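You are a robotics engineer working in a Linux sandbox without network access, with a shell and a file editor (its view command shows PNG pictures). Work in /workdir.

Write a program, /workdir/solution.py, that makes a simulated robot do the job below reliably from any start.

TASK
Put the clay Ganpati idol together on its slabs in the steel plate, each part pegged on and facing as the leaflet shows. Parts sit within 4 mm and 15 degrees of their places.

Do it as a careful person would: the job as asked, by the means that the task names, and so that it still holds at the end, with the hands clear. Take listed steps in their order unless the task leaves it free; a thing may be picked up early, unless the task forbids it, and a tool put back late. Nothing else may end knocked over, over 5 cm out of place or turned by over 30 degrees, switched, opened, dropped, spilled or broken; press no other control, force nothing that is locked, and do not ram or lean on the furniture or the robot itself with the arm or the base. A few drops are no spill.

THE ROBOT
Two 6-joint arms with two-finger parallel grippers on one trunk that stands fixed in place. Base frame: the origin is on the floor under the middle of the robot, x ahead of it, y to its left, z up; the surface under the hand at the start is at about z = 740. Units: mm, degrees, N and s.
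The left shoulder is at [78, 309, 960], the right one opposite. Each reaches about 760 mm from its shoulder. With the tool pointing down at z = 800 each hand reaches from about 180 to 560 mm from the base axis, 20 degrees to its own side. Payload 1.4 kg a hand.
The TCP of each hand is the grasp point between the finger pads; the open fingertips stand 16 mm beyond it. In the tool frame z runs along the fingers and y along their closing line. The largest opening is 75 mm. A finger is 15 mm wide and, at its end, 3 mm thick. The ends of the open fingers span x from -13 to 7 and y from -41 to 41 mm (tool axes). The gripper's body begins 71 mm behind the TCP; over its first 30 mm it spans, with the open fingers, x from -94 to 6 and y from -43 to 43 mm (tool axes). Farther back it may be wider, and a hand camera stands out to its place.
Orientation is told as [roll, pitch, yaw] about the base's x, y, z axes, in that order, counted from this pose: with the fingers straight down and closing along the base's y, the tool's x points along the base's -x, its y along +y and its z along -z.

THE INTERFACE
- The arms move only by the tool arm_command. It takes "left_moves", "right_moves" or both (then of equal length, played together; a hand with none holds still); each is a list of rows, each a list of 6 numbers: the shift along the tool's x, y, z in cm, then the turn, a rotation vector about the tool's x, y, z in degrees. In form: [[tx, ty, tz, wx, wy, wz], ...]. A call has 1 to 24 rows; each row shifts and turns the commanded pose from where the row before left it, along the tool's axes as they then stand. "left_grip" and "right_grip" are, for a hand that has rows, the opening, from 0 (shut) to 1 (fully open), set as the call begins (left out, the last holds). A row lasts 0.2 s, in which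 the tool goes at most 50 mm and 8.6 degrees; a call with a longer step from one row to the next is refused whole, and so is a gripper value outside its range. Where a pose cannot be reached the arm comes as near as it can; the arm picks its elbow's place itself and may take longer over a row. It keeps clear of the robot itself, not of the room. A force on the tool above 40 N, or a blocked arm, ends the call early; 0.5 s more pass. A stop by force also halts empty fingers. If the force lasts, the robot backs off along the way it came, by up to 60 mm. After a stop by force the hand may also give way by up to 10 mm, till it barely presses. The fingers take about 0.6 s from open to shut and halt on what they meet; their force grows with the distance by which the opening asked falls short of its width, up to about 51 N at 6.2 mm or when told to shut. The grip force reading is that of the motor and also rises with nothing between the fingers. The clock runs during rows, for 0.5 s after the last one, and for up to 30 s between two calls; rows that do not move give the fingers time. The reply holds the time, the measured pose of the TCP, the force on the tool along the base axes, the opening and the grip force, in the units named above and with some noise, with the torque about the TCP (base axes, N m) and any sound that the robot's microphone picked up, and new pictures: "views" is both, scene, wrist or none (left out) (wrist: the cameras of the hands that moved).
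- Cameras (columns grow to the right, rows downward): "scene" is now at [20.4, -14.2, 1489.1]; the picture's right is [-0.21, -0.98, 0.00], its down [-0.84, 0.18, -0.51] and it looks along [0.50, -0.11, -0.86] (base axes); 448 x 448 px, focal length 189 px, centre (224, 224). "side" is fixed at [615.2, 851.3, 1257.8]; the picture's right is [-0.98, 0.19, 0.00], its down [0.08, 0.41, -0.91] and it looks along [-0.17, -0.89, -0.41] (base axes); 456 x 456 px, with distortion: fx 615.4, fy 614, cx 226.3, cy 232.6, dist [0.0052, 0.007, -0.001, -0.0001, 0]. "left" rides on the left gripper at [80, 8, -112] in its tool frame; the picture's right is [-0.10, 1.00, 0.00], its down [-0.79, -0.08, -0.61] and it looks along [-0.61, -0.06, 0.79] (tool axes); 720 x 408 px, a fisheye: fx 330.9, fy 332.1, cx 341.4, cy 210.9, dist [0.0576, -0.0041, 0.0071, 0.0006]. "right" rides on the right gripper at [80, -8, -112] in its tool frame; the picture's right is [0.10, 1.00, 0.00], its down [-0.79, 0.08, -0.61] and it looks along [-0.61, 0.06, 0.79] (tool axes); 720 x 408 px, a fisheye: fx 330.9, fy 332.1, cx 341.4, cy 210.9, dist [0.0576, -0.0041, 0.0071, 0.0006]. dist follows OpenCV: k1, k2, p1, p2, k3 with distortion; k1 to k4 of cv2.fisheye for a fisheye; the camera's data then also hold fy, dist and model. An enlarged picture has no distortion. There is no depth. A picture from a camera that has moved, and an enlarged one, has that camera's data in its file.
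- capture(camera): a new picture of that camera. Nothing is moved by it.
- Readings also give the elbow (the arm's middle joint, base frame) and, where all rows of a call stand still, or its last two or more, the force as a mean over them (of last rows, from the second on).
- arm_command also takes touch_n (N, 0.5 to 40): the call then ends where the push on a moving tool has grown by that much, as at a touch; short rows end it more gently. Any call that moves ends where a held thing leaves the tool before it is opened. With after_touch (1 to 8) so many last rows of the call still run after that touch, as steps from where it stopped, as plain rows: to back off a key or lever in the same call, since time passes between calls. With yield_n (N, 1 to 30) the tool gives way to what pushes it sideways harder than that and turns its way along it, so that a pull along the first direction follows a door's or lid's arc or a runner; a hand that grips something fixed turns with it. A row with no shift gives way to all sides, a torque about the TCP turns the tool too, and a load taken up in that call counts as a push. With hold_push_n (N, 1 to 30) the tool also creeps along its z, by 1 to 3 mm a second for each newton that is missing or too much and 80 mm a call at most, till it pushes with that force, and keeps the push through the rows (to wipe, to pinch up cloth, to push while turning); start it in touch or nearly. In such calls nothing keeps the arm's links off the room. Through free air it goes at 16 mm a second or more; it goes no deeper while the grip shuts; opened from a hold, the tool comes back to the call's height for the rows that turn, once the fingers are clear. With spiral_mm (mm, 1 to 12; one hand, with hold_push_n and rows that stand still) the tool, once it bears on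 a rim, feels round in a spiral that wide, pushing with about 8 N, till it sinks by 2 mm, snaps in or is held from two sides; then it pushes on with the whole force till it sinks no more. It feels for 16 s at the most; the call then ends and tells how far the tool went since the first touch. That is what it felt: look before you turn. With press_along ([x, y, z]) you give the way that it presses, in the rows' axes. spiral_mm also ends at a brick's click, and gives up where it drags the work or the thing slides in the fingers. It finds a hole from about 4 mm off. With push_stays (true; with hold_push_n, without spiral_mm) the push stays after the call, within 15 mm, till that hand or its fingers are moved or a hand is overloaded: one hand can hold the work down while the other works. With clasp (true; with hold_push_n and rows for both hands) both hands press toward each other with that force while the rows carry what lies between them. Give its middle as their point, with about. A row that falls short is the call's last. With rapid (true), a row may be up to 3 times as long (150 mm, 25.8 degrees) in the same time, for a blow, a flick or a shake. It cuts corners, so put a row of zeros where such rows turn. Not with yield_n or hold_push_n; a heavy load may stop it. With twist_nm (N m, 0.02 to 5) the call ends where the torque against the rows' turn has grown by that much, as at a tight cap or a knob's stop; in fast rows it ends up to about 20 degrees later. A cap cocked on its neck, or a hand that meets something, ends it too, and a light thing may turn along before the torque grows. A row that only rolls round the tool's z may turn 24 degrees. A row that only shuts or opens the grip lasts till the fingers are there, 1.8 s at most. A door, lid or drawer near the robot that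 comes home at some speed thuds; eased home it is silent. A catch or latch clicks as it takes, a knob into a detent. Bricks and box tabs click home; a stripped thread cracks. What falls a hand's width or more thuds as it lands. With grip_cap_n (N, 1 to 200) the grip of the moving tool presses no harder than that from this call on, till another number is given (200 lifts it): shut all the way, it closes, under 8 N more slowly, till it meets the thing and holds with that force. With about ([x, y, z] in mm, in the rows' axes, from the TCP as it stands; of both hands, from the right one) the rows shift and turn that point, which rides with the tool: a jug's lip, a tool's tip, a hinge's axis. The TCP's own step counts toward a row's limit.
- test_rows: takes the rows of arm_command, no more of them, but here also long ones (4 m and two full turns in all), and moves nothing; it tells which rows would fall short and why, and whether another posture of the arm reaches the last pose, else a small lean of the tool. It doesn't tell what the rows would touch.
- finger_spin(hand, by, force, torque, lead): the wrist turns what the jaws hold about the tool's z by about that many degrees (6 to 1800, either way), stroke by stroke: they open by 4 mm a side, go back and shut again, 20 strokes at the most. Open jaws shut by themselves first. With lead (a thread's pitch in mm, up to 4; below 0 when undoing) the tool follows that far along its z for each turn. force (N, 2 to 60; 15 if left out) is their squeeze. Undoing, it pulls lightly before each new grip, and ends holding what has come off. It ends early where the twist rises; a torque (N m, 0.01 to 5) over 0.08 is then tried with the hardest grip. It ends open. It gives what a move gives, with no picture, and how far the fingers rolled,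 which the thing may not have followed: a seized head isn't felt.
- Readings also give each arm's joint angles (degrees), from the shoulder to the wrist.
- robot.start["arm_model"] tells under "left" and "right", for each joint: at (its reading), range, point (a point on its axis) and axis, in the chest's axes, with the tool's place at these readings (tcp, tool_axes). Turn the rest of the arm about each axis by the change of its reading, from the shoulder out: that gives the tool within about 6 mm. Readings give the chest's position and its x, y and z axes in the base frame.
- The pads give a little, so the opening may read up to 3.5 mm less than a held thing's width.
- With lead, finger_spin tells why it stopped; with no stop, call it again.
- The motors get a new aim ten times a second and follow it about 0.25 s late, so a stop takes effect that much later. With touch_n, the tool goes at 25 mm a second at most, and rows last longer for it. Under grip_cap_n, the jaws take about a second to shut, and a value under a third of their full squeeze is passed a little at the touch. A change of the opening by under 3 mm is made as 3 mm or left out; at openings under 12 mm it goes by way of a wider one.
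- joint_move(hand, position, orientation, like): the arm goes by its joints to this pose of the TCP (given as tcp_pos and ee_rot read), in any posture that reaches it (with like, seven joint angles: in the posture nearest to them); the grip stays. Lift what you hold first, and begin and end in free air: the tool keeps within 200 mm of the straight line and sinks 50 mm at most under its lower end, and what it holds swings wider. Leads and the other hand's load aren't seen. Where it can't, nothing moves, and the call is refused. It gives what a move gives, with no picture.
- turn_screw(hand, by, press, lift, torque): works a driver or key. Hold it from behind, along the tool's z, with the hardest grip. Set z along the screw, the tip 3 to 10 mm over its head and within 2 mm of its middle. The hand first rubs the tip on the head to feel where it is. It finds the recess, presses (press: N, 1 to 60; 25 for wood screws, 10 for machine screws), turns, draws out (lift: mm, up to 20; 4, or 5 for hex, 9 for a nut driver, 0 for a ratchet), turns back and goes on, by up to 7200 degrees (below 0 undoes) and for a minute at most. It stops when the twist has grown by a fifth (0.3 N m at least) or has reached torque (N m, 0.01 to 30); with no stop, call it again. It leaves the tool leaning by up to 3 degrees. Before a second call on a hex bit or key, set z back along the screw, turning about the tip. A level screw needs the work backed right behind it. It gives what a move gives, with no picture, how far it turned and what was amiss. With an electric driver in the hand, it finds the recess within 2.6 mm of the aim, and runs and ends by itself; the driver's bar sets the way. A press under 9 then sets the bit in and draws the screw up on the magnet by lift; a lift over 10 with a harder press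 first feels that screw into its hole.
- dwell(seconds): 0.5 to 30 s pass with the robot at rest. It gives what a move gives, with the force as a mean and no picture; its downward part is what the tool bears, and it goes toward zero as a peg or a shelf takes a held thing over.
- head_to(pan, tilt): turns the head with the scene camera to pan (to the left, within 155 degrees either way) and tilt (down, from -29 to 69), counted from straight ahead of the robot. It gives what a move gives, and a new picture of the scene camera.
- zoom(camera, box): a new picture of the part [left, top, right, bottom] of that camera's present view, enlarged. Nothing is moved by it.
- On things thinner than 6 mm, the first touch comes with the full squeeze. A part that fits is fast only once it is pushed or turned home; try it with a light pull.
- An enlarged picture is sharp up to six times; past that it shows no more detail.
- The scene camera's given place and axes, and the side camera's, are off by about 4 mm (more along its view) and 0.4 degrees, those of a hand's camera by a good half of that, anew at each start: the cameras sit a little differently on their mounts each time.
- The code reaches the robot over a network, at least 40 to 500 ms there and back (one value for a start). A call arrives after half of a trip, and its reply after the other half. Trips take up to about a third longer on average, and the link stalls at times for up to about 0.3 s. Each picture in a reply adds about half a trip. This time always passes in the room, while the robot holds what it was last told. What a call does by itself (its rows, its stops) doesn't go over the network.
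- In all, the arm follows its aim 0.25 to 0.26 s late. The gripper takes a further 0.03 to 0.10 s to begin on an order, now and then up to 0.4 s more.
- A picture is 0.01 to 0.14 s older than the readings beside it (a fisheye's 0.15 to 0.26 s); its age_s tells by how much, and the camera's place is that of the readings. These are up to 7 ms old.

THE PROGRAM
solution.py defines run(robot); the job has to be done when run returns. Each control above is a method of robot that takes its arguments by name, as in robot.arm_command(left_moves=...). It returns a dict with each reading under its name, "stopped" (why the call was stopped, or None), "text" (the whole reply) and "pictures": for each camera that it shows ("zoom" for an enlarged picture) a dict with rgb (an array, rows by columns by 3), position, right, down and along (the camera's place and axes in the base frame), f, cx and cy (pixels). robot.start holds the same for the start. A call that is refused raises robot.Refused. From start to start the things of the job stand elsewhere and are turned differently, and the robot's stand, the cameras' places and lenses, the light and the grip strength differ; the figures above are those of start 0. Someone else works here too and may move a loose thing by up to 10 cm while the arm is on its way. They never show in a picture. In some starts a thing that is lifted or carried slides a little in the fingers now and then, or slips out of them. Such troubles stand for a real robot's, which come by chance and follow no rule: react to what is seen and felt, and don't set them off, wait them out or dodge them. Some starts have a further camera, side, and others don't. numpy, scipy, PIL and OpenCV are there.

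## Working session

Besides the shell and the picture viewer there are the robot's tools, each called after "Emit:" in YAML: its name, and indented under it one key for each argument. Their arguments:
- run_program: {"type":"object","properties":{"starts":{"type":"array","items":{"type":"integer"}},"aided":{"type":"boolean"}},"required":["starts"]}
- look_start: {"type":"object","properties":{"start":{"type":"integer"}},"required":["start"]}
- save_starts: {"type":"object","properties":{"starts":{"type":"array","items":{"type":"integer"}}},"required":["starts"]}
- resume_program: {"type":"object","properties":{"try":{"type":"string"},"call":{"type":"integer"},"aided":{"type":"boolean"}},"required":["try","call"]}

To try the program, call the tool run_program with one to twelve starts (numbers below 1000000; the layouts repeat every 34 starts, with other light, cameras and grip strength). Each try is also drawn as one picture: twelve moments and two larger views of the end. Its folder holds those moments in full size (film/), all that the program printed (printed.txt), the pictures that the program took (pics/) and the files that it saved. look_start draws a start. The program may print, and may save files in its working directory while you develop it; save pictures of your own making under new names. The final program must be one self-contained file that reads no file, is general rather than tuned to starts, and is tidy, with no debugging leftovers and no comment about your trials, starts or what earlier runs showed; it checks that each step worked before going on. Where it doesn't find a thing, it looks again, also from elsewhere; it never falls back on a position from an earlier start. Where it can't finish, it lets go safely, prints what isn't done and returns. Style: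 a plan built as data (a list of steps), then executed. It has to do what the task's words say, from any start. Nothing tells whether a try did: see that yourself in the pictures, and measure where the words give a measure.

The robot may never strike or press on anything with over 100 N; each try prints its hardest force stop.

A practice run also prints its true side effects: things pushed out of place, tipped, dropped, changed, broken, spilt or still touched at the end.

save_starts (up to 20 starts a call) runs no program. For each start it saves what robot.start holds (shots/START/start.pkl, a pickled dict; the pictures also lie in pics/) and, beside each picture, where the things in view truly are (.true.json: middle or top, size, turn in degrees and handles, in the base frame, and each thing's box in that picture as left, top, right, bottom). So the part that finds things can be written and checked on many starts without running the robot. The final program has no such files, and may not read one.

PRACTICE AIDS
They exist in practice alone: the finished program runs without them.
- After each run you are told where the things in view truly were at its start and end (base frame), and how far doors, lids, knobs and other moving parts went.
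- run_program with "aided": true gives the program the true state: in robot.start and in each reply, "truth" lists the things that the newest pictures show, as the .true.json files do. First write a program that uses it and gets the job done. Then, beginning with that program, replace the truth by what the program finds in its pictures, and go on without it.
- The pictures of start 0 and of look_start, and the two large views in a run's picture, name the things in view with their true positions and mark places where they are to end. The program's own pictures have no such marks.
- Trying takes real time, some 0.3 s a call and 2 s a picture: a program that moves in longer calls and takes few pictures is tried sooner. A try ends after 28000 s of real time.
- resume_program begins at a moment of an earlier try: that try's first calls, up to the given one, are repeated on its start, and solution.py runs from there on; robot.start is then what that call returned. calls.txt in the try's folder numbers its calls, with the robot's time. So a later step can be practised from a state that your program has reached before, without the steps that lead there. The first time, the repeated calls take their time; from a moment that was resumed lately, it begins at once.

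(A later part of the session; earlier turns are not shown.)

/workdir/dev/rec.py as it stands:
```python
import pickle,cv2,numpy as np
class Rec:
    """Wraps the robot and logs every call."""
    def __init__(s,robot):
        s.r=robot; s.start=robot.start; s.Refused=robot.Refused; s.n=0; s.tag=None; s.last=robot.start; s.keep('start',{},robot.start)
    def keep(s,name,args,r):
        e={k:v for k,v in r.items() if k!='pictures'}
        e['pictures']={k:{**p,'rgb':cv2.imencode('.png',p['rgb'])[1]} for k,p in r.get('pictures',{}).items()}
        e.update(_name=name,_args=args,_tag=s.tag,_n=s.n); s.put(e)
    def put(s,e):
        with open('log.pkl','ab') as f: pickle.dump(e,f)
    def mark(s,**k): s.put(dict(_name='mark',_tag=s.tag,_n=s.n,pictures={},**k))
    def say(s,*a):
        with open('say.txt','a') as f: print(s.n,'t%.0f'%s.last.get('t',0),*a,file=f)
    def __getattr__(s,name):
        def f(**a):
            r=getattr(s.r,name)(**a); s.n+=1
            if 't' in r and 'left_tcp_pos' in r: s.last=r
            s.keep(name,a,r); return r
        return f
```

```bash
cd /workdir && wc -l src/*.py && cat build.py && cat solution.py
```

```text
   104 src/10_geometry.py
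   111 src/20_kinematics.py
    84 src/30_camera.py
   172 src/40_solids.py
   127 src/42_shapes.py
    67 src/43_parts.py
    69 src/44_outlines.py
   174 src/46_fit.py
   146 src/48_survey.py
   122 src/49_recognise.py
    86 src/50_pegs.py
   184 src/52_room.py
   151 src/54_grasps.py
   192 src/60_arm.py
   159 src/62_routes.py
   252 src/99_weights.py
  2200 total
import glob,sys,re
src=''.join(open(f).read().strip('\n')+'\n\n\n' for f in sorted(glob.glob('/workdir/src/[0-9]*.py'))).rstrip('\n')+'\n'
hook="""
class DEV:
    say=staticmethod(lambda *a,**k:None); keep=staticmethod(lambda *a,**k:None)
def log(*a): DEV.say(*a)
def keep(*a,**k): DEV.keep(*a,**k)
"""
open('/workdir/dev/lib.py','w').write(src+hook)
if 'final' in sys.argv: open('/workdir/solution.py','w').write(''.join(l for l in src.splitlines(True) if not l.rstrip().endswith('# dev')))
import sys; sys.path.insert(0,'/workdir/dev')
from lib import *
from rec import Rec
import pickle
def run(robot):
    r=Rec(robot); A={h:Arm(r,h) for h in HANDS}; g=np.random.default_rng(int(abs(robot.start['left_tcp_pos'][0])*10))
    for h,a in A.items():
        a.recover_aim(); a.follow(joint_line(a.q,PARKED*[SIDE[h],1,1,1,1,1]))
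    r.tag='whole'; w=View.of(r.head_to(pan=-10,tilt=58)['pictures']['scene']); r.tag='tile'
    P=np.dstack(np.meshgrid(np.arange(180,860,20),np.arange(-760,560,20),[TABLE],indexing='ij')).reshape(69*0+34,3,-1) if 0 else np.array([(x,y,TABLE) for x in range(180,860,20) for y in range(-760,560,20)])
    uv=w.project(P); n=0
    for top in np.arange(uv[:,1].min(),uv[:,1].max()-12,62):
        u=uv[(uv[:,1]>=top)&(uv[:,1]<top+75),0]
        for left in np.linspace(u.min(),u.max()-75,int(np.ceil((np.ptp(u)-75)/64))+1):
            l=int(np.clip(left,0,448-75)); t=int(np.clip(top,0,448-75)); r.zoom(camera='scene',box=[l,t,l+75,t+75]); n+=1
    r.say('tiles',n); out=[]
    for rep in range(3):
      for h,a in A.items():
        q=np.array([SIDE[h]*[20,-20,-50][rep],[0,5,10][rep],[115,110,100][rep],55,0,0.]); a.follow(joint_line(a.q,q))
        for _ in range(45):
            while True:
                t=np.array([SIDE[h]*g.uniform(-90,50),g.uniform(-50,70),g.uniform(50,170),g.uniform(-85,85),g.uniform(-85,85),g.uniform(-115,115)])
                Q=np.linspace(a.motors,t,25)[1:]; T=fk(h,Q)
                if ik(h,T)[1].min()>2 and T[:,2,3].min()>750 and T[-1,0,3]>150 and T[-1,2,3]<1100: break
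            rows,_=rows_to(a.aim,T); out.append((h,Q,A[OTHER[h]].motors,robot.test_rows(**{h+'_moves':rows})['text']))
        a.follow(joint_line(a.q,PARKED*[SIDE[h],1,1,1,1,1]))
    pickle.dump(out,open('out.pkl','wb'))
```

```bash
cd /workdir && cat src/00*.py src/10_geometry.py src/20_kinematics.py src/30_camera.py
```

```text
import base64
import copy
import functools
import itertools
import lzma
import re
from dataclasses import dataclass, field

import cv2
import numpy as np
from scipy import ndimage, sparse
from scipy.optimize import least_squares, linear_sum_assignment
from scipy.spatial import cKDTree
from scipy.spatial.distance import cdist
from scipy.spatial.transform import Rotation
from scipy.special import expit

HANDS = ('left', 'right')
OTHER = {'left': 'right', 'right': 'left'}
SIDE = {'left': 1, 'right': -1}
X, Y, Z = np.eye(3)
TABLE = 740.0
RANDOM = np.random.default_rng(0)


class Trouble(Exception):
    """A step did not work out; the message tells what was seen or felt."""


# ======================================================================== geometry

def norm(v):
    return np.sqrt(np.einsum('...i,...i', v, v))


def unit(v):
    v = np.asarray(v, float)
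    return v / (norm(v)[..., None] + 1e-12)


def turn(vector):
    """Rotation matrices from rotation vectors in degrees."""
    vector = np.radians(vector)
    return Rotation.from_rotvec(vector.reshape(-1, 3)).as_matrix().reshape(vector.shape + (3,))


def rot(axis, degrees):
    return turn(unit(axis) * np.asarray(degrees, float)[..., None])


def rotvec(R):
    return np.degrees(Rotation.from_matrix(R.reshape(-1, 3, 3)).as_rotvec()).reshape(R.shape[:-1])


def angle(a, b):
    return np.degrees(np.arccos(np.clip(np.einsum('...i,...i', unit(a), unit(b)), -1, 1)))


def pose(R=np.eye(3), p=(0, 0, 0)):
    R, p = np.asarray(R, float), np.asarray(p, float)
    T = np.zeros(np.broadcast_shapes(R.shape[:-2], p.shape[:-1]) + (4, 4))
    T[..., :3, :3], T[..., :3, 3], T[..., 3, 3] = R, p, 1
    return T


def inv(T):
    R = np.swapaxes(T[..., :3, :3], -1, -2)
    return pose(R, -(R @ T[..., :3, 3:])[..., 0])


def apply(T, points):
    """Points (3,) or (n, 3) carried by one pose or by a stack of poses."""
    points = np.asarray(points, float)
    if points.ndim == 1:
        return T[..., :3, :3] @ points + T[..., :3, 3]
    return points @ np.swapaxes(T[..., :3, :3], -1, -2) + T[..., None, :3, 3]


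def shifted(T, by):
    return pose(T[..., :3, :3], T[..., :3, 3] + np.asarray(by, float))


def nudge(x):
    """The pose of a small turn x[:3] (degrees) and a shift x[3:]."""
    return pose(turn(x[..., :3]), x[..., 3:6])


def frame(z, x):
    """Axes with the given z, and with x as near to the given one as that allows."""
    z = unit(z)
    y = unit(np.cross(z, x))
    return np.stack([np.cross(y, z), y, np.broadcast_to(z, y.shape)], -1)


def bearing(azimuth, elevation):
    a, e = np.broadcast_arrays(np.radians(azimuth), np.radians(elevation))
    return np.stack([np.cos(e) * np.cos(a), np.cos(e) * np.sin(a), np.sin(e)], -1)


def between(A, B, share):
    """Poses on the straight way from A to B."""
    share = np.asarray(share, float)[..., None]
    return pose(A[:3, :3] @ turn(rotvec(A[:3, :3].T @ B[:3, :3]) * share), A[:3, 3] + (B[:3, 3] - A[:3, 3]) * share)

# ======================================================================== kinematics

SHOULDER = {'left': np.array([60.0, 300.0, 960.0]), 'right': np.array([60.0, -300.0, 960.0])}
JOINTS = ((2, (0, 0, 0)), (1, (20, 0, 0)), (1, (0, 0, 264)), (1, (245, 0, 60)), (2, (74, 0, 0)), (0, (0, 0, 0)))
LIMITS = np.array([[-148, 148], [-88, 118], [2, 175], [-88, 88], [-88, 88], [-118, 118.0]])
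FLANGE = pose([[0, 0, 1], [0, 1, 0], [-1, 0, 0]], (166.3, 0, -44))
DOWN = np.diag([-1.0, 1.0, -1.0])
LINK_MASSES = ((1, (0, 0, 132), 1.5), (2, (130, 0, 50), 1.0), (3, (50, 0, 20), 0.45), (4, (10, 0, 0), 0.4),
               (5, (70, 0, 0), 0.7))
HOME_JOINTS = np.array([0, 11, 109, 60, 0, 0.0])


def link_frames(hand, q):
    """Frames of the six links and of the tool for joint angles (..., 6)."""
    q = np.radians(np.asarray(q, float) - [0, 0, 90, 0, 0, 0])
    T, frames = pose(p=SHOULDER[hand]), []
    for k, (axis, offset) in enumerate(JOINTS):
        J = pose(p=np.broadcast_to(offset, q.shape[:-1] + (3,)))
        i, j = (axis + 1) % 3, (axis + 2) % 3
        J[..., i, i] = J[..., j, j] = np.cos(q[..., k])
        J[..., j, i] = np.sin(q[..., k])
        J[..., i, j] = -J[..., j, i]
        T = T @ J
        frames.append(T)
    return frames + [T @ FLANGE]


def fk(hand, q):
    return link_frames(hand, q)[-1]


def ik(hand, T):
    """Joint angles for tool poses (..., 4, 4), and how many degrees they keep from the nearest limit."""
    R, p = T[..., :3, :3], T[..., :3, 3]
    w = p - 166.3 * R[..., 2] - 44 * R[..., 0] - SHOULDER[hand]
    q1 = np.arctan2(w[..., 1], w[..., 0])
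    M = R @ FLANGE[:3, :3].T
    c, s = np.cos(q1)[..., None], np.sin(q1)[..., None]
    n0, n1, n2 = c * M[..., 0, :] + s * M[..., 1, :], c * M[..., 1, :] - s * M[..., 0, :], M[..., 2, :]
    q5 = np.arcsin(np.clip(n1[..., 0], -1, 1))
    q6 = np.arctan2(-n1[..., 2], n1[..., 1])
    pitch = np.arctan2(-n2[..., 0], n0[..., 0])
    r = np.hypot(w[..., 0], w[..., 1]) - 20 - 74 * np.cos(pitch)
    h = w[..., 2] + 74 * np.sin(pitch)
    upper, fore = 264.0, np.hypot(245, 60)
    cos_bend = (r * r + h * h - upper ** 2 - fore ** 2) / (2 * upper * fore)
    bend = np.arccos(np.clip(cos_bend, -1, 1))
    q2 = np.arctan2(r, h) - np.arctan2(fore * np.sin(bend), upper + fore * np.cos(bend))
    q3 = bend + np.arctan2(60, 245)
    q4 = (pitch - q2 - q3 + 1.5 * np.pi) % (2 * np.pi) - np.pi
    q = np.degrees(np.stack([q1, q2, q3, q4, q5, q6], -1))
    margin = np.minimum(q - LIMITS[:, 0], LIMITS[:, 1] - q).min(-1)
    stretch = np.where(cos_bend < 1, np.degrees(bend) - 12, -12 - 100 * (cos_bend - 1))
    return q, np.minimum(margin, stretch)


def sag(hand, q):
    """How far the links hang off their motors' angles under their own weight, in degrees."""
    frames = link_frames(hand, q)
    torque = np.zeros(np.shape(q))
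    for link, centre, mass in LINK_MASSES:
        for j in range(link + 1):
            lever = apply(frames[link], centre) - frames[j][..., :3, 3]
            axis = frames[j][..., :3, JOINTS[j][0]]
            torque[..., j] += 0.00981 * mass * (lever[..., 0] * axis[..., 1] - lever[..., 1] * axis[..., 0])
    return (torque * [0, 0.059, 0.025, 0.40, 0.50, 0] + np.tanh(torque / 0.05) * [0, 0, 0, 0.10, 0.11, 0]
            + (q - HOME_JOINTS) * [0, 0.0037, 0.0052, 0.0039, 0.0022, 0] + [0, -0.56, 0.08, 0.23, 0, 0])


def backlash(lag):
    """How far the links trail their motors, from how far the motors trail their command."""
    return np.clip(lag, -0.4, 0.4) * [-0.38, -0.07, 0, 0, 0, 0] + np.tanh(lag / 0.05) * [0, 0, 0, 0, 0.03, -0.07]


def read_pose(reply, hand):
    R = Rotation.from_euler('xyz', reply[hand + '_ee_rot'], degrees=True).as_matrix() @ DOWN
    return pose(R, reply[hand + '_tcp_pos'])


class ArmModel:
    """Where an arm truly is. Its errors: six joint zeros, a shift of the shoulder, the seat of the camera."""
    SPREAD = np.array([0.5, 0.35, 0.4, 2.4, 2.0, 2.5, 1.3, 1.3, 1.3, 0.12, 0.12, 0.12, 1.3, 1.3, 3.4])

    def __init__(self, hand, nominal_mount):
        self.hand, self.nominal_mount = hand, nominal_mount
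        self.set(np.zeros(15))

    def set(self, errors):
        self.errors, self.zeros = errors, errors[:6]
        home = fk(self.hand, [HOME_JOINTS, HOME_JOINTS + self.zeros])[:, :3, 3]
        self.shift = errors[6:9] + home[0] - home[1] + [0, 1.1 * SIDE[self.hand], 1.5]
        self.mount = self.nominal_mount @ nudge(errors[9:])

    def links(self, q):
        return [shifted(T, self.shift) for T in link_frames(self.hand, q)]

    def tool(self, q):
        """The tool's pose at true joint angles."""
        return shifted(fk(self.hand, q), self.shift)

    def motors(self, q):
        """What the motors read at true joint angles."""
        return q - self.zeros - sag(self.hand, q - self.zeros)

    def solve(self, T):
        """True joint angles for true tool poses, and the margin that the motors then keep from their limits."""
        q, margin = ik(self.hand, shifted(T, -self.shift))
        motors = q - self.zeros
        limit = np.minimum(motors - LIMITS[:, 0], LIMITS[:, 1] - motors).min(-1)
        return q, np.minimum(np.minimum(limit, motors[..., 2] - 26), margin + 2)

# ======================================================================== cameras

class View:
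    """One picture with its camera. T takes the camera's axes (right, down, along) to the base frame.

    A picture from a gripper also tells its hand, and the grippers' bodies that stood in it."""

    def __init__(self, rgb, T, f, c, fisheye=None):
        self.rgb, self.T, self.f, self.c, self.fisheye = rgb, T, np.broadcast_to(f, 2), np.asarray(c), fisheye
        self.hand, self.hidden_by = None, []

    @classmethod
    def of(cls, picture):
        U, _, Vt = np.linalg.svd(np.stack([picture['right'], picture['down'], picture['along']], 1))
        return cls(picture['rgb'], pose(U @ Vt, picture['position']), [picture['f'], picture.get('fy', picture['f'])],
                   [picture['cx'], picture['cy']], picture['dist'] if picture.get('model') == 'fisheye' else None)

    @property
    def eye(self):
        return self.T[:3, 3]

    def maps(self):
        band = 16 * max(10, 16000 // self.rgb.shape[1])
        tops = range(0, len(self.rgb), band)
        maps = np.concatenate([clay_maps(self.rgb[max(top - 48, 0):top + band + 48])[min(top, 48):][:band] for top in tops])
        maps *= self.rgb.any(2, keepdims=True)
        return np.ascontiguousarray(maps[..., 0]), np.ascontiguousarray(maps[..., 1:])

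    @property
    def clay(self):
        return self.maps[0]

    @property
    def edges(self):
        return self.maps[1]

    def at(self, T):
        """The same picture with its camera's pose told in another frame."""
        view = copy.copy(self)
        view.T = T
        return view

    def pixels(self, P):
        """Pixels of points given in the camera's axes."""
        if self.fisheye is None:
            return P[..., :2] / np.maximum(P[..., 2:], 1.0) * self.f + self.c
        r = np.hypot(P[..., 0], P[..., 1]) + 1e-9
        a = np.arctan2(r, P[..., 2])
        bent = a * np.polyval([*self.fisheye[::-1], 1], a * a)
        return P[..., :2] * (bent / r)[..., None] * self.f + self.c

    def project(self, points):
        return self.pixels((np.asarray(points, float) - self.eye) @ self.T[:3, :3])

    def rays(self, uv):
        m = (np.asarray(uv, float) - self.c) / self.f
        return unit(np.concatenate([m, np.ones_like(m[..., :1])], -1)) @ self.T[:3, :3].T

    def on_level(self, uv, z):
        d = self.rays(uv)
        return self.eye + d * ((z - self.eye[2]) / d[..., 2:])

    def scale(self, point):
        """Pixels to the millimetre at a point."""
        return self.f[0] / norm(np.asarray(point, float) - self.eye)

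    def shows(self, uv, border=2):
        return ((uv > border) & (uv < np.array(self.rgb.shape[1::-1]) - border)).all(-1)

    def repaint(self, other, image=None):
        """Another view's picture, or a map laid over that, as this camera sees it from the same place."""
        mine, its = (np.array([[v.f[0], 0, v.c[0] - 0.5], [0, v.f[1], v.c[1] - 0.5], [0, 0, 1]]) for v in (self, other))
        return cv2.warpPerspective(other.rgb if image is None else image,
                                   mine @ self.T[:3, :3].T @ other.T[:3, :3] @ np.linalg.inv(its), self.rgb.shape[1::-1])

    def facing(self, centre, radius, scale):
        """The picture as a camera at the same place would take it that looks straight at a point."""
        half = int(radius * scale)
        view = View(np.zeros((2 * half, 2 * half, 3), np.uint8), pose(frame(centre - self.eye, self.T[:3, 0]), self.eye),
                    scale * norm(centre - self.eye), (half, half))
        view.hand, view.hidden_by = self.hand, self.hidden_by
        view.rgb = view.repaint(self, cv2.GaussianBlur(self.rgb, (0, 0), max(0.3, 0.35 * self.f[0] / view.f[0])))
        return viewcat: 'src/00*.py': No such file or directory
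```

```bash
cd /workdir && cat src/40_solids.py src/42_shapes.py src/43_parts.py
```

```text
# ======================================================================== solids, told by their distance from points p

def egg(p, centre, radii):
    q = (p - centre) / radii + 1e-6
    return norm(q) * (norm(q) - 1) / norm(q / radii)


def limb(p, *joints):
    """A chain of rounded cones through joints (x, y, z, radius)."""
    gaps = []
    for a, b in zip(np.array(joints, float), np.array(joints[1:], float)):
        along = b - a
        share = np.clip((p - a[:3]) @ along[:3] / (along[:3] @ along[:3]), 0, 1)
        gaps.append(norm(p - a[:3] - share[..., None] * along[:3]) - a[3] - share * along[3])
    return np.min(gaps, 0)


def rounded(edge, *gaps):
    """What lies within all of the given faces, which stand square to each other, with rounded edges."""
    q = np.stack(np.broadcast_arrays(*gaps), -1) + edge
    return norm(np.maximum(q, 0)) + np.minimum(q.max(-1), 0) - edge


def block(p, centre, half, edge=0.0):
    return rounded(edge, *np.moveaxis(abs(p - centre) - half, -1, 0))


def outline(u, v, corners):
    """Distance in a plane from a polygon."""
    q, gaps, inside = np.stack([u, v], -1), [], False
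    for a, b in zip(np.array(corners, float), np.roll(corners, -1, 0).astype(float)):
        along = b - a
        share = np.clip((q - a) @ along / (along @ along), 0, 1)
        gaps.append(norm(q - a - share[..., None] * along))
        inside = inside ^ (((a[1] > v) != (b[1] > v)) & (u < a[0] + along[0] * (v - a[1]) / (along[1] + 1e-9)))
    return np.where(inside, -1, 1) * np.min(gaps, 0)


def lathe(p, *profile):
    """A solid turned about z, from its (radius, z) profile."""
    return outline(np.hypot(p[..., 0], p[..., 1]), p[..., 2], [*profile, (-50, profile[-1][1]), (-50, profile[0][1])])


def blend(width, first, *others):
    for other in others:
        first = np.minimum(first, other) - np.maximum(width - abs(first - other), 0) ** 2 / (4 * width)
    return first


def trim(width, *gaps):
    return -blend(width, *(-gap for gap in gaps))


def union(*gaps):
    return np.min(np.broadcast_arrays(*gaps), 0)


def mirror(p, axis):
    return np.where(axis > 0, abs(p), p)


class Grid:
    """A shape's distances sampled between two corners and a margin round them."""

    def __init__(self, shape, low, high, step, margin):
        self.shape, self.step, self.low = shape, step, np.array(low, float) - margin
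        xs, ys, zs = map(np.arange, self.low, np.add(high, margin + step), [step] * 3)
        layer = np.stack(np.meshgrid(0.0, ys, zs, indexing='ij'), -1)[0]
        self.grid = np.array([shape(layer + x * X) for x in xs], np.float32)
        self.last = np.array(self.grid.shape) - 1

    def distance(self, p):
        cell = (p - self.low) / self.step
        within = np.clip(cell, 0, self.last)
        gap = ndimage.map_coordinates(self.grid, within.reshape(-1, 3).T, order=1).reshape(p.shape[:-1])
        return np.where(gap > 0, np.hypot(gap, norm(cell - within) * self.step), gap)


class Solid(Grid):
    """A finely sampled shape with points and normals on its skin."""

    def __init__(self, shape, low, high, step):
        super().__init__(shape, low, high, step, 8)
        self.surroundings = Grid(shape, low, high, 5, 70)
        points = self.low + step * np.argwhere(abs(self.grid) < 0.52 * step)
        for _ in range(2):
            points = points - self.slope(points) * shape(points)[:, None]
        self.points, self.normals = points, self.slope(points)
        self.pairs = cKDTree(points).query_pairs(1.55 * step, output_type='ndarray').T
        self.centre = (points.min(0) + points.max(0)) / 2
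        self.radius = norm(points - self.centre).max()

    def slope(self, p):
        return unit(np.stack([self.shape(p + 0.2 * axis) - self.shape(p - 0.2 * axis) for axis in np.eye(3)], -1))

    def distance(self, p):
        gap = super().distance(p)
        gap[gap > 8] = self.surroundings.distance(p[gap > 8])
        return gap

    def crossed(self, starts, ways, far, within):
        """Whether rays come nearer to the solid than within, from just past their starts up to a distance."""
        middle = np.einsum('ij,ij->i', self.centre - starts, ways)
        chord = (self.radius + within) ** 2 - norm(self.centre - starts) ** 2 + middle ** 2
        half = np.sqrt(np.maximum(chord, 0))
        at, end = np.maximum(middle - half, 1), np.minimum(middle + half, far)
        hit, going = np.zeros(len(starts), bool), np.flatnonzero(at < end)
        while len(going):
            cell = (starts[going] + at[going, None] * ways[going] - self.low) / self.step
            inner = np.clip(np.rint(cell), 0, self.last)
            gap = self.grid[tuple(inner.astype(int).T)]
            hit[going] = gap < within
            at[going] += np.maximum(np.maximum(gap, norm(cell - inner) * self.step) - within, 2 * self.step)
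            going = going[~hit[going] & (at[going] < end[going])]
        return hit

    def rim(self, eye, spacing):
        """Points and normals, about spacing apart, where the skin turns away from an eye and is not hidden by itself."""
        facing = np.einsum('ij,ij->i', self.normals, eye - self.points)
        a, b = self.pairs[:, (facing[self.pairs[0]] > 0) != (facing[self.pairs[1]] > 0)]
        share = (facing[a] / (facing[a] - facing[b]))[:, None]
        points = self.points[a] + share * (self.points[b] - self.points[a])
        normals = self.normals[a] + share * (self.normals[b] - self.normals[a])
        ways, ahead = unit(eye - points), unit(eye - self.centre)
        cells = np.rint((points - np.outer(points @ ahead, ahead)) / spacing) @ [1, 1009, 1000003]
        bulges = np.einsum('ij,ij->i', self.points[b] - self.points[a], ways) * (facing[b] - facing[a]) > 0
        chosen = np.flatnonzero(bulges)[np.unique(cells[bulges], return_index=True)[1]]
        points, normals, ways = points[chosen], unit(normals[chosen]), ways[chosen]
        seen = ~self.crossed(points + 0.4 * normals, ways, np.inf, -0.3 - self.step / 2)
        return points[seen], normals[seen]


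@dataclass(eq=False)
class Body:
    """A solid at a pose."""
    solid: Solid
    T: np.ndarray

    @property
    def centre(self):
        return apply(self.T, self.solid.centre)

    @property
    def radius(self):
        return self.solid.radius

    def distance(self, points):
        return self.solid.distance((points - self.T[:3, 3]) @ self.T[:3, :3])

    def looms(self, eye):
        """The angle from its middle within which it lies for an eye."""
        share = self.solid.radius / norm(self.centre - eye)
        return np.degrees(np.arcsin(share)) if share < 1 else 180

    def hides(self, points, eye, within=0.8):
        R, p = self.T[:3, :3], self.T[:3, 3]
        return self.solid.crossed((points - p) @ R, unit(eye - points) @ R, norm(eye - points) - 35, within)

    def rim(self, eye, others=(), spacing=1.5, view=None):
        """Its outline from an eye as far as the others leave it in view: points, and normals square to the sight."""
        points, normals = self.solid.rim(apply(inv(self.T), eye), spacing)
        points, normals = apply(self.T, points), normals @ self.T[:3, :3].T
        if view:
            seen = view.shows(view.project(points), 4)
            points, normals = points[seen], normals[seen]
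        for other in others:
            apart = angle(other.centre - eye, self.centre - eye)
            if other is not self and apart < self.looms(eye) + other.looms(eye):
                seen = ~other.hides(points, eye)
                points, normals = points[seen], normals[seen]
        ways = unit(eye - points)
        return points, unit(normals - ways * np.einsum('ij,ij->i', normals, ways)[:, None])
# ======================================================================== the parts' shapes, upright and facing -y

def peg(p, foot, radius=2.5, height=11):
    return lathe(p - foot, (radius, -4), (radius, height - 3.5), (0.4 * radius, height))


def belly(p):
    clay = trim(3, egg(p, (0, 0, -8.5), (27.7, 27.8, 28.1)), p[..., 2] - 15.0, -28 - p[..., 2])
    return union(clay, peg(p, (0, 0, 16.2), 2.5, 11.3))


def chest(p):
    p = mirror(p, X)
    body = blend(4, egg(p, (0, -0.7, -9.2), (28.5, 22.0, 26.8)), limb(p, (0, 1.0, -3.0, 14.6), (34, 1.5, -1.3, 13.0)))
    clay = trim(3, body, p[..., 0] - 40.7, p[..., 2] - 8.9, -21 - p[..., 2])
    return union(clay, peg(p, (32.2, 1.5, 10.3)), peg(p, (0, -0.5, 10.3)))


def right_leg(p):
    thigh = limb(p, (-4.8, 21.7, -4.9, 12.7), (-18.7, -13.1, -4.8, 14.2))
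    shin = limb(p, (-15.9, -13.8, -5.7, 12.8), (11.9, -23.9, -8.2, 9.2))
    foot = limb(p, (17.3, -24.9, -9.1, 8.1), (25.4, -29.4, -5.3, 6.7), (29.8, -30.4, -1.9, 2.9))
    clay = trim(3, blend(2, thigh, shin, foot), p[..., 2] - 7.1, -17 - p[..., 2])
    return union(clay, peg(p, (-14.2, -0.1, 6.0)))


def left_leg(p):
    return right_leg(p * [-1, 1, 1])


def blessing_arm(p):
    upper = limb(p, (-2.0, 11.0, -15.6, 9.8), (5.5, 21.4, 14.3, 10.3))
    fore = limb(p, (-0.9, 7.1, -16.2, 9.9), (0.9, -18.6, -16.7, 9.1))
    palm = egg(p, (1.2, -25.9, -9.8), (9.2, 4.8, 12.6))
    fingers = block(p, (1.0, -27.6, 0.0), (8.5, 2.4, 8.5), 2)
    return trim(2, blend(2, upper, fore, palm, fingers), p[..., 0] - 11.3, -24 - p[..., 2])


def open_arm(p):
    upper = limb(p, (4.5, 19.2, -15.3, 9.8), (-3.1, 29.8, 14.2, 10.3))
    fore = limb(p, (3.5, 16.0, -15.9, 10.2), (1.7, -10.6, -16.6, 9.0))
    palm = trim(2, egg(p, (1.4, -29.3, -16.9), (11.4, 13.9, 9.2)), p[..., 2] + 15.2)
    clay = trim(2, blend(2, upper, fore, palm), -9.0 - p[..., 0], -24 - p[..., 2])
    return union(clay, peg(p, (1.5, -30.7, -15.7), 1.8, 10.5))


def bolster(p):
    p = mirror(p, X)
    roll = blend(2, limb(p, (0, 0, -1.0, 11.6), (11.7, 0, -1.0, 12.2)), egg(p, (23.7, 0, -0.8), (1.8, 2, 2)))
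    return trim(2, roll, -21 / 2 - p[..., 2])


def ear(p):
    root = limb(p, (-13.2, 0, -22, 7.8), (-13.8, 0, 6.0, 6.8))
    flap = rounded(2, egg(p * [1, 0, 1], (2.7, 0, 0.3), (19.2, 20, 21.8)), abs(p[..., 1]) - 2.5)
    return trim(2, blend(2, root, flap), -22 - p[..., 2])


def head(p):
    p = mirror(p, X)
    skull = blend(3, egg(p, (0, 2.1, -8.2), (22.6, 23.9, 25.9)), egg(p, (8.7, -8.2, 3.1), (9.5, 10.0, 9.5)))
    clay = trim(3, skull, -19.4 - p[..., 1], p[..., 2] - 15.0, -27 - p[..., 2])
    tusk = limb(p, (12.9, -11.7, -17.2, 3.7), (16.6, -24.3, -20.3, 1.8))
    mark = block(p, (0, -17.5, 5.1), (0.9, 2.2, 3.6))
    side = np.maximum(p[..., 0], abs(p[..., 2] + 10.9))
    socket = outline(side, p[..., 1], [(-9, -25), (2.7, -25), (2.7, -19), (6, -15), (6, -12), (-9, -12)])
    return union(np.maximum(clay, -socket), tusk, mark, peg(p, (0, 2.1, 14.9)))


def trunk(p):
    nose = limb(p, (0.1, -7.4, 1.4, 9.7), (-0.1, -13.7, -15.4, 8.5), (1.0, -17.1, -28.9, 7.5),
                (5.8, -19.1, -40.7, 6.4), (15.9, -20.1, -44.8, 5.3), (23.3, -20.0, -38.9, 4.3))
    x, y, z = np.moveaxis(p @ rot(X, -20), -1, 0)
    square_peg = outline(np.maximum(abs(x), abs(z)), y, [(-9, -3), (2.6, -3), (2.6, 12.6), (1, 15.5), (-9, 15.5)])
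    return union(trim(2, nose, p[..., 1]), square_peg)


def crown(p):
    return lathe(p, (21.6, -22), (21.8, -12.9), (17.7, -11), (18.2, -5.2), (13.3, -2), (13.6, 2.5), (8.0, 7.5),
                 (7.6, 11.0), (3.1, 15.2), (1.1, 21.3))


def modak(p):
    return lathe(p, (13 / 2, -11), (9.5, -7.8), (9.6, -1.7), (6.2, 4.4), (1.2, 10.8))


def mouse(p):
    body = egg(p, (4.6, 0.7, -2.3), (14.2, 9.2, 10.6))
    snout = limb(p, (-7.7, 0.7, 2.9, 6.6), (-18.3, 0.7, 3.8, 2.2))
    ears = egg(mirror(p - (0, 0.7, 0), Y), (-6.6, 4.8, 8.8), (1.1, 2.7, 3.1))
    tail = limb(p, (16.7, 0.8, -6.3, 2), (20.2, -2.5, -7.4, 1.4), (16.4, -7.1, -7.2, 1.3), (8.8, -8.7, -7.3, 1.5))
    return trim(1, union(blend(3, body, snout), ears, tail), -19 / 2 - p[..., 2])


def halo(p):
    p = mirror(p, X)
    disc = rounded(3, np.hypot(p[..., 0], p[..., 2] - 27.6) - 52.1, abs(p[..., 1] - 0.4) - 5.1)
    stem = outline(p[..., 0], p[..., 2], [(-30, -79), (23.8, -79), (24.0, -58.6), (17.2, -15), (-30, -15)])
    return blend(3, disc, rounded(3, stem, abs(p[..., 1]) - 7.6))


def slabs(p):
    """The two slabs with their pegs; z counts from the table."""
    half = mirror(p, X)
    x, y, z = np.moveaxis(half, -1, 0)
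    upper = rounded(7.6, rounded(20.2, x - 85.7, abs(y - 7.4) - 60.8), abs(z - 19) - 8)
    lower = rounded(6.6, rounded(20.3, x - 100.2, abs(y + 5.0) - 85.1), abs(z - 8.1) - 6.7)
    return union(upper, lower, peg(half, (56.4, 43.7, 27.0)), peg(half, (13.1, 53.7, 27.3)), peg(half, (0, 10.4, 27.4)),
                 peg(half, (52.4, -25.9, 27.6)), peg(p, (40.4, -72.3, 12.4)))


# ======================================================================== the gripper's shapes, in the tool's axes

def finger(p):
    """A finger whose pad lies at y = 0."""
    x, y, z = np.moveaxis(p, -1, 0)
    side = outline(x, z, [(7.0, 16.0), (-4.0, 16.0), (-47.0, -29.0), (-66.0, -44.0), (-85, -50), (-94, -53), (-94, -62),
                          (7.0, -62)])
    back = outline(y, z, [(0, 16), (3.0, 16), (6.5, -8), (22.0, -52), (22.0, -62), (0, -62)])
    return rounded(0.3, side, back)


def wrist(p):
    """The gripper's body with its camera."""
    motor = rounded(3, np.hypot(p[..., 0] + 44, p[..., 1]) - 29, abs(p[..., 2] + 135) - 52)
    return union(block(p, (-44, 0, -74), (50, 44, 12), 2), motor, block(p, (-80, 0, -97), (12, 20, 12), 2),
                 limb(p, (-20, 0, -123, 5), (88, 0, -123, 5)), block(p, (88, 0, -122), (17, 22, 17), 5))
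# ======================================================================== the kinds of parts, and their places

@dataclass(frozen=True)
class Kind:
    """A shape within two corners, the place where it takes its peg, and the turns about z that leave it alike."""
    shape: object
    low: tuple
    high: tuple
    hole: tuple
    alike: int = 1
    way_in: tuple = (0, 0, -1)

    def solid(self):
        return Solid(self.shape, self.low, self.high, float(np.clip(norm(np.subtract(self.high, self.low)) / 140, 0.6, 1.3)))


ROUND = 24
SLABS = Kind(slabs, (-101, -91, 0), (101, 81, 40), (0, 0, 0))
BOLSTER = Kind(bolster, (-26, -13, -11), (26, 13, 12), (0, 0, -10.5), 2)
BELLY = Kind(belly, (-28, -28, -28), (28, 28, 28), (0, 0, -28), ROUND)
RIGHT_LEG = Kind(right_leg, (-34, -35, -17), (34, 35, 18), (-14.6, -13, -17))
LEFT_LEG = Kind(left_leg, (-34, -35, -17), (34, 35, 18), (14.6, -13, -17))
CHEST = Kind(chest, (-41, -23, -21), (41, 22, 22), (0, -0.5, -21))
BLESSING_ARM = Kind(blessing_arm, (-13, -32, -24), (12, 32, 25), (1.2, -2.8, -24))
OPEN_ARM = Kind(open_arm, (-10, -44, -24), (15, 41, 25), (1.35, 5, -24))
HEAD = Kind(head, (-23, -27, -27), (23, 27, 27), (0, 2.1, -27))
TRUNK = Kind(trunk, (-10, -26, -51), (28, 16, 12), (0, 0, 0), way_in=tuple(bearing(90, -20)))
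EAR = Kind(ear, (-22, -8, -22), (23, 8, 23), (-13.6, 0, -22))
CROWN = Kind(crown, (-22, -22, -22), (22, 22, 22), (0, 0, -22), ROUND)
MOUSE = Kind(mouse, (-21, -11, -10), (22, 11, 12), (2.3, 0.6, -9.5))
MODAK = Kind(modak, (-10, -10, -11), (10, 10, 11), (0, 0, -11), ROUND)
HALO = Kind(halo, (-53, -8, -79), (53, 8, 80), (0, 0, -79))
FINGER = Kind(finger, (-95, 0, -63), (8, 23, 17), (0, 0, 0))
WRIST = Kind(wrist, (-96, -45, -190), (106, 45, -60), (0, 0, 0))


@dataclass(frozen=True)
class Step:
    """A part goes on a peg of another: the peg's foot in that one's axes, its length, and the part's turn on it."""
    name: str
    kind: Kind
    on: str
    peg: tuple
    length: float
    yaw: float = 0.0


PLAN = [
    Step('right bolster', BOLSTER, 'slabs', (-56.4, 43.7, 27.0), 11.0),
    Step('left bolster', BOLSTER, 'slabs', (56.4, 43.7, 27.0), 11.0),
    Step('belly', BELLY, 'slabs', (0, 10.4, 27.0), 11.4),
    Step('right leg', RIGHT_LEG, 'slabs', (-52.4, -25.9, 27.0), 11.6),
    Step('left leg', LEFT_LEG, 'slabs', (52.4, -25.9, 27.0), 11.6),
    Step('chest', CHEST, 'belly', (0, 0, 15.0), 12.5),
    Step('blessing arm', BLESSING_ARM, 'right leg', (-14.2, -0.1, 7.1), 10.0),
    Step('open-handed arm', OPEN_ARM, 'left leg', (14.2, -0.1, 7.1), 10.0),
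    Step('head', HEAD, 'chest', (0, -0.5, 8.9), 12.4),
    Step('trunk', TRUNK, 'head', (0, -19.4, -10.9), 15.5),
    Step('right ear', EAR, 'chest', (-32.2, 1.5, 8.9), 12.4, 180),
    Step('left ear', EAR, 'chest', (32.2, 1.5, 8.9), 12.4),
    Step('crown', CROWN, 'head', (0, 2.1, 15.0), 11.0),
    Step('mouse', MOUSE, 'slabs', (40.4, -72.3, 14.8), 8.6),
    Step('modak', MODAK, 'open-handed arm', (1.5, -30.7, -15.2), 10.0),
    Step('halo', HALO, 'slabs', (0, 53.7, 27.0), 11.3),
]
STEPS = {step.name: step for step in PLAN}
```

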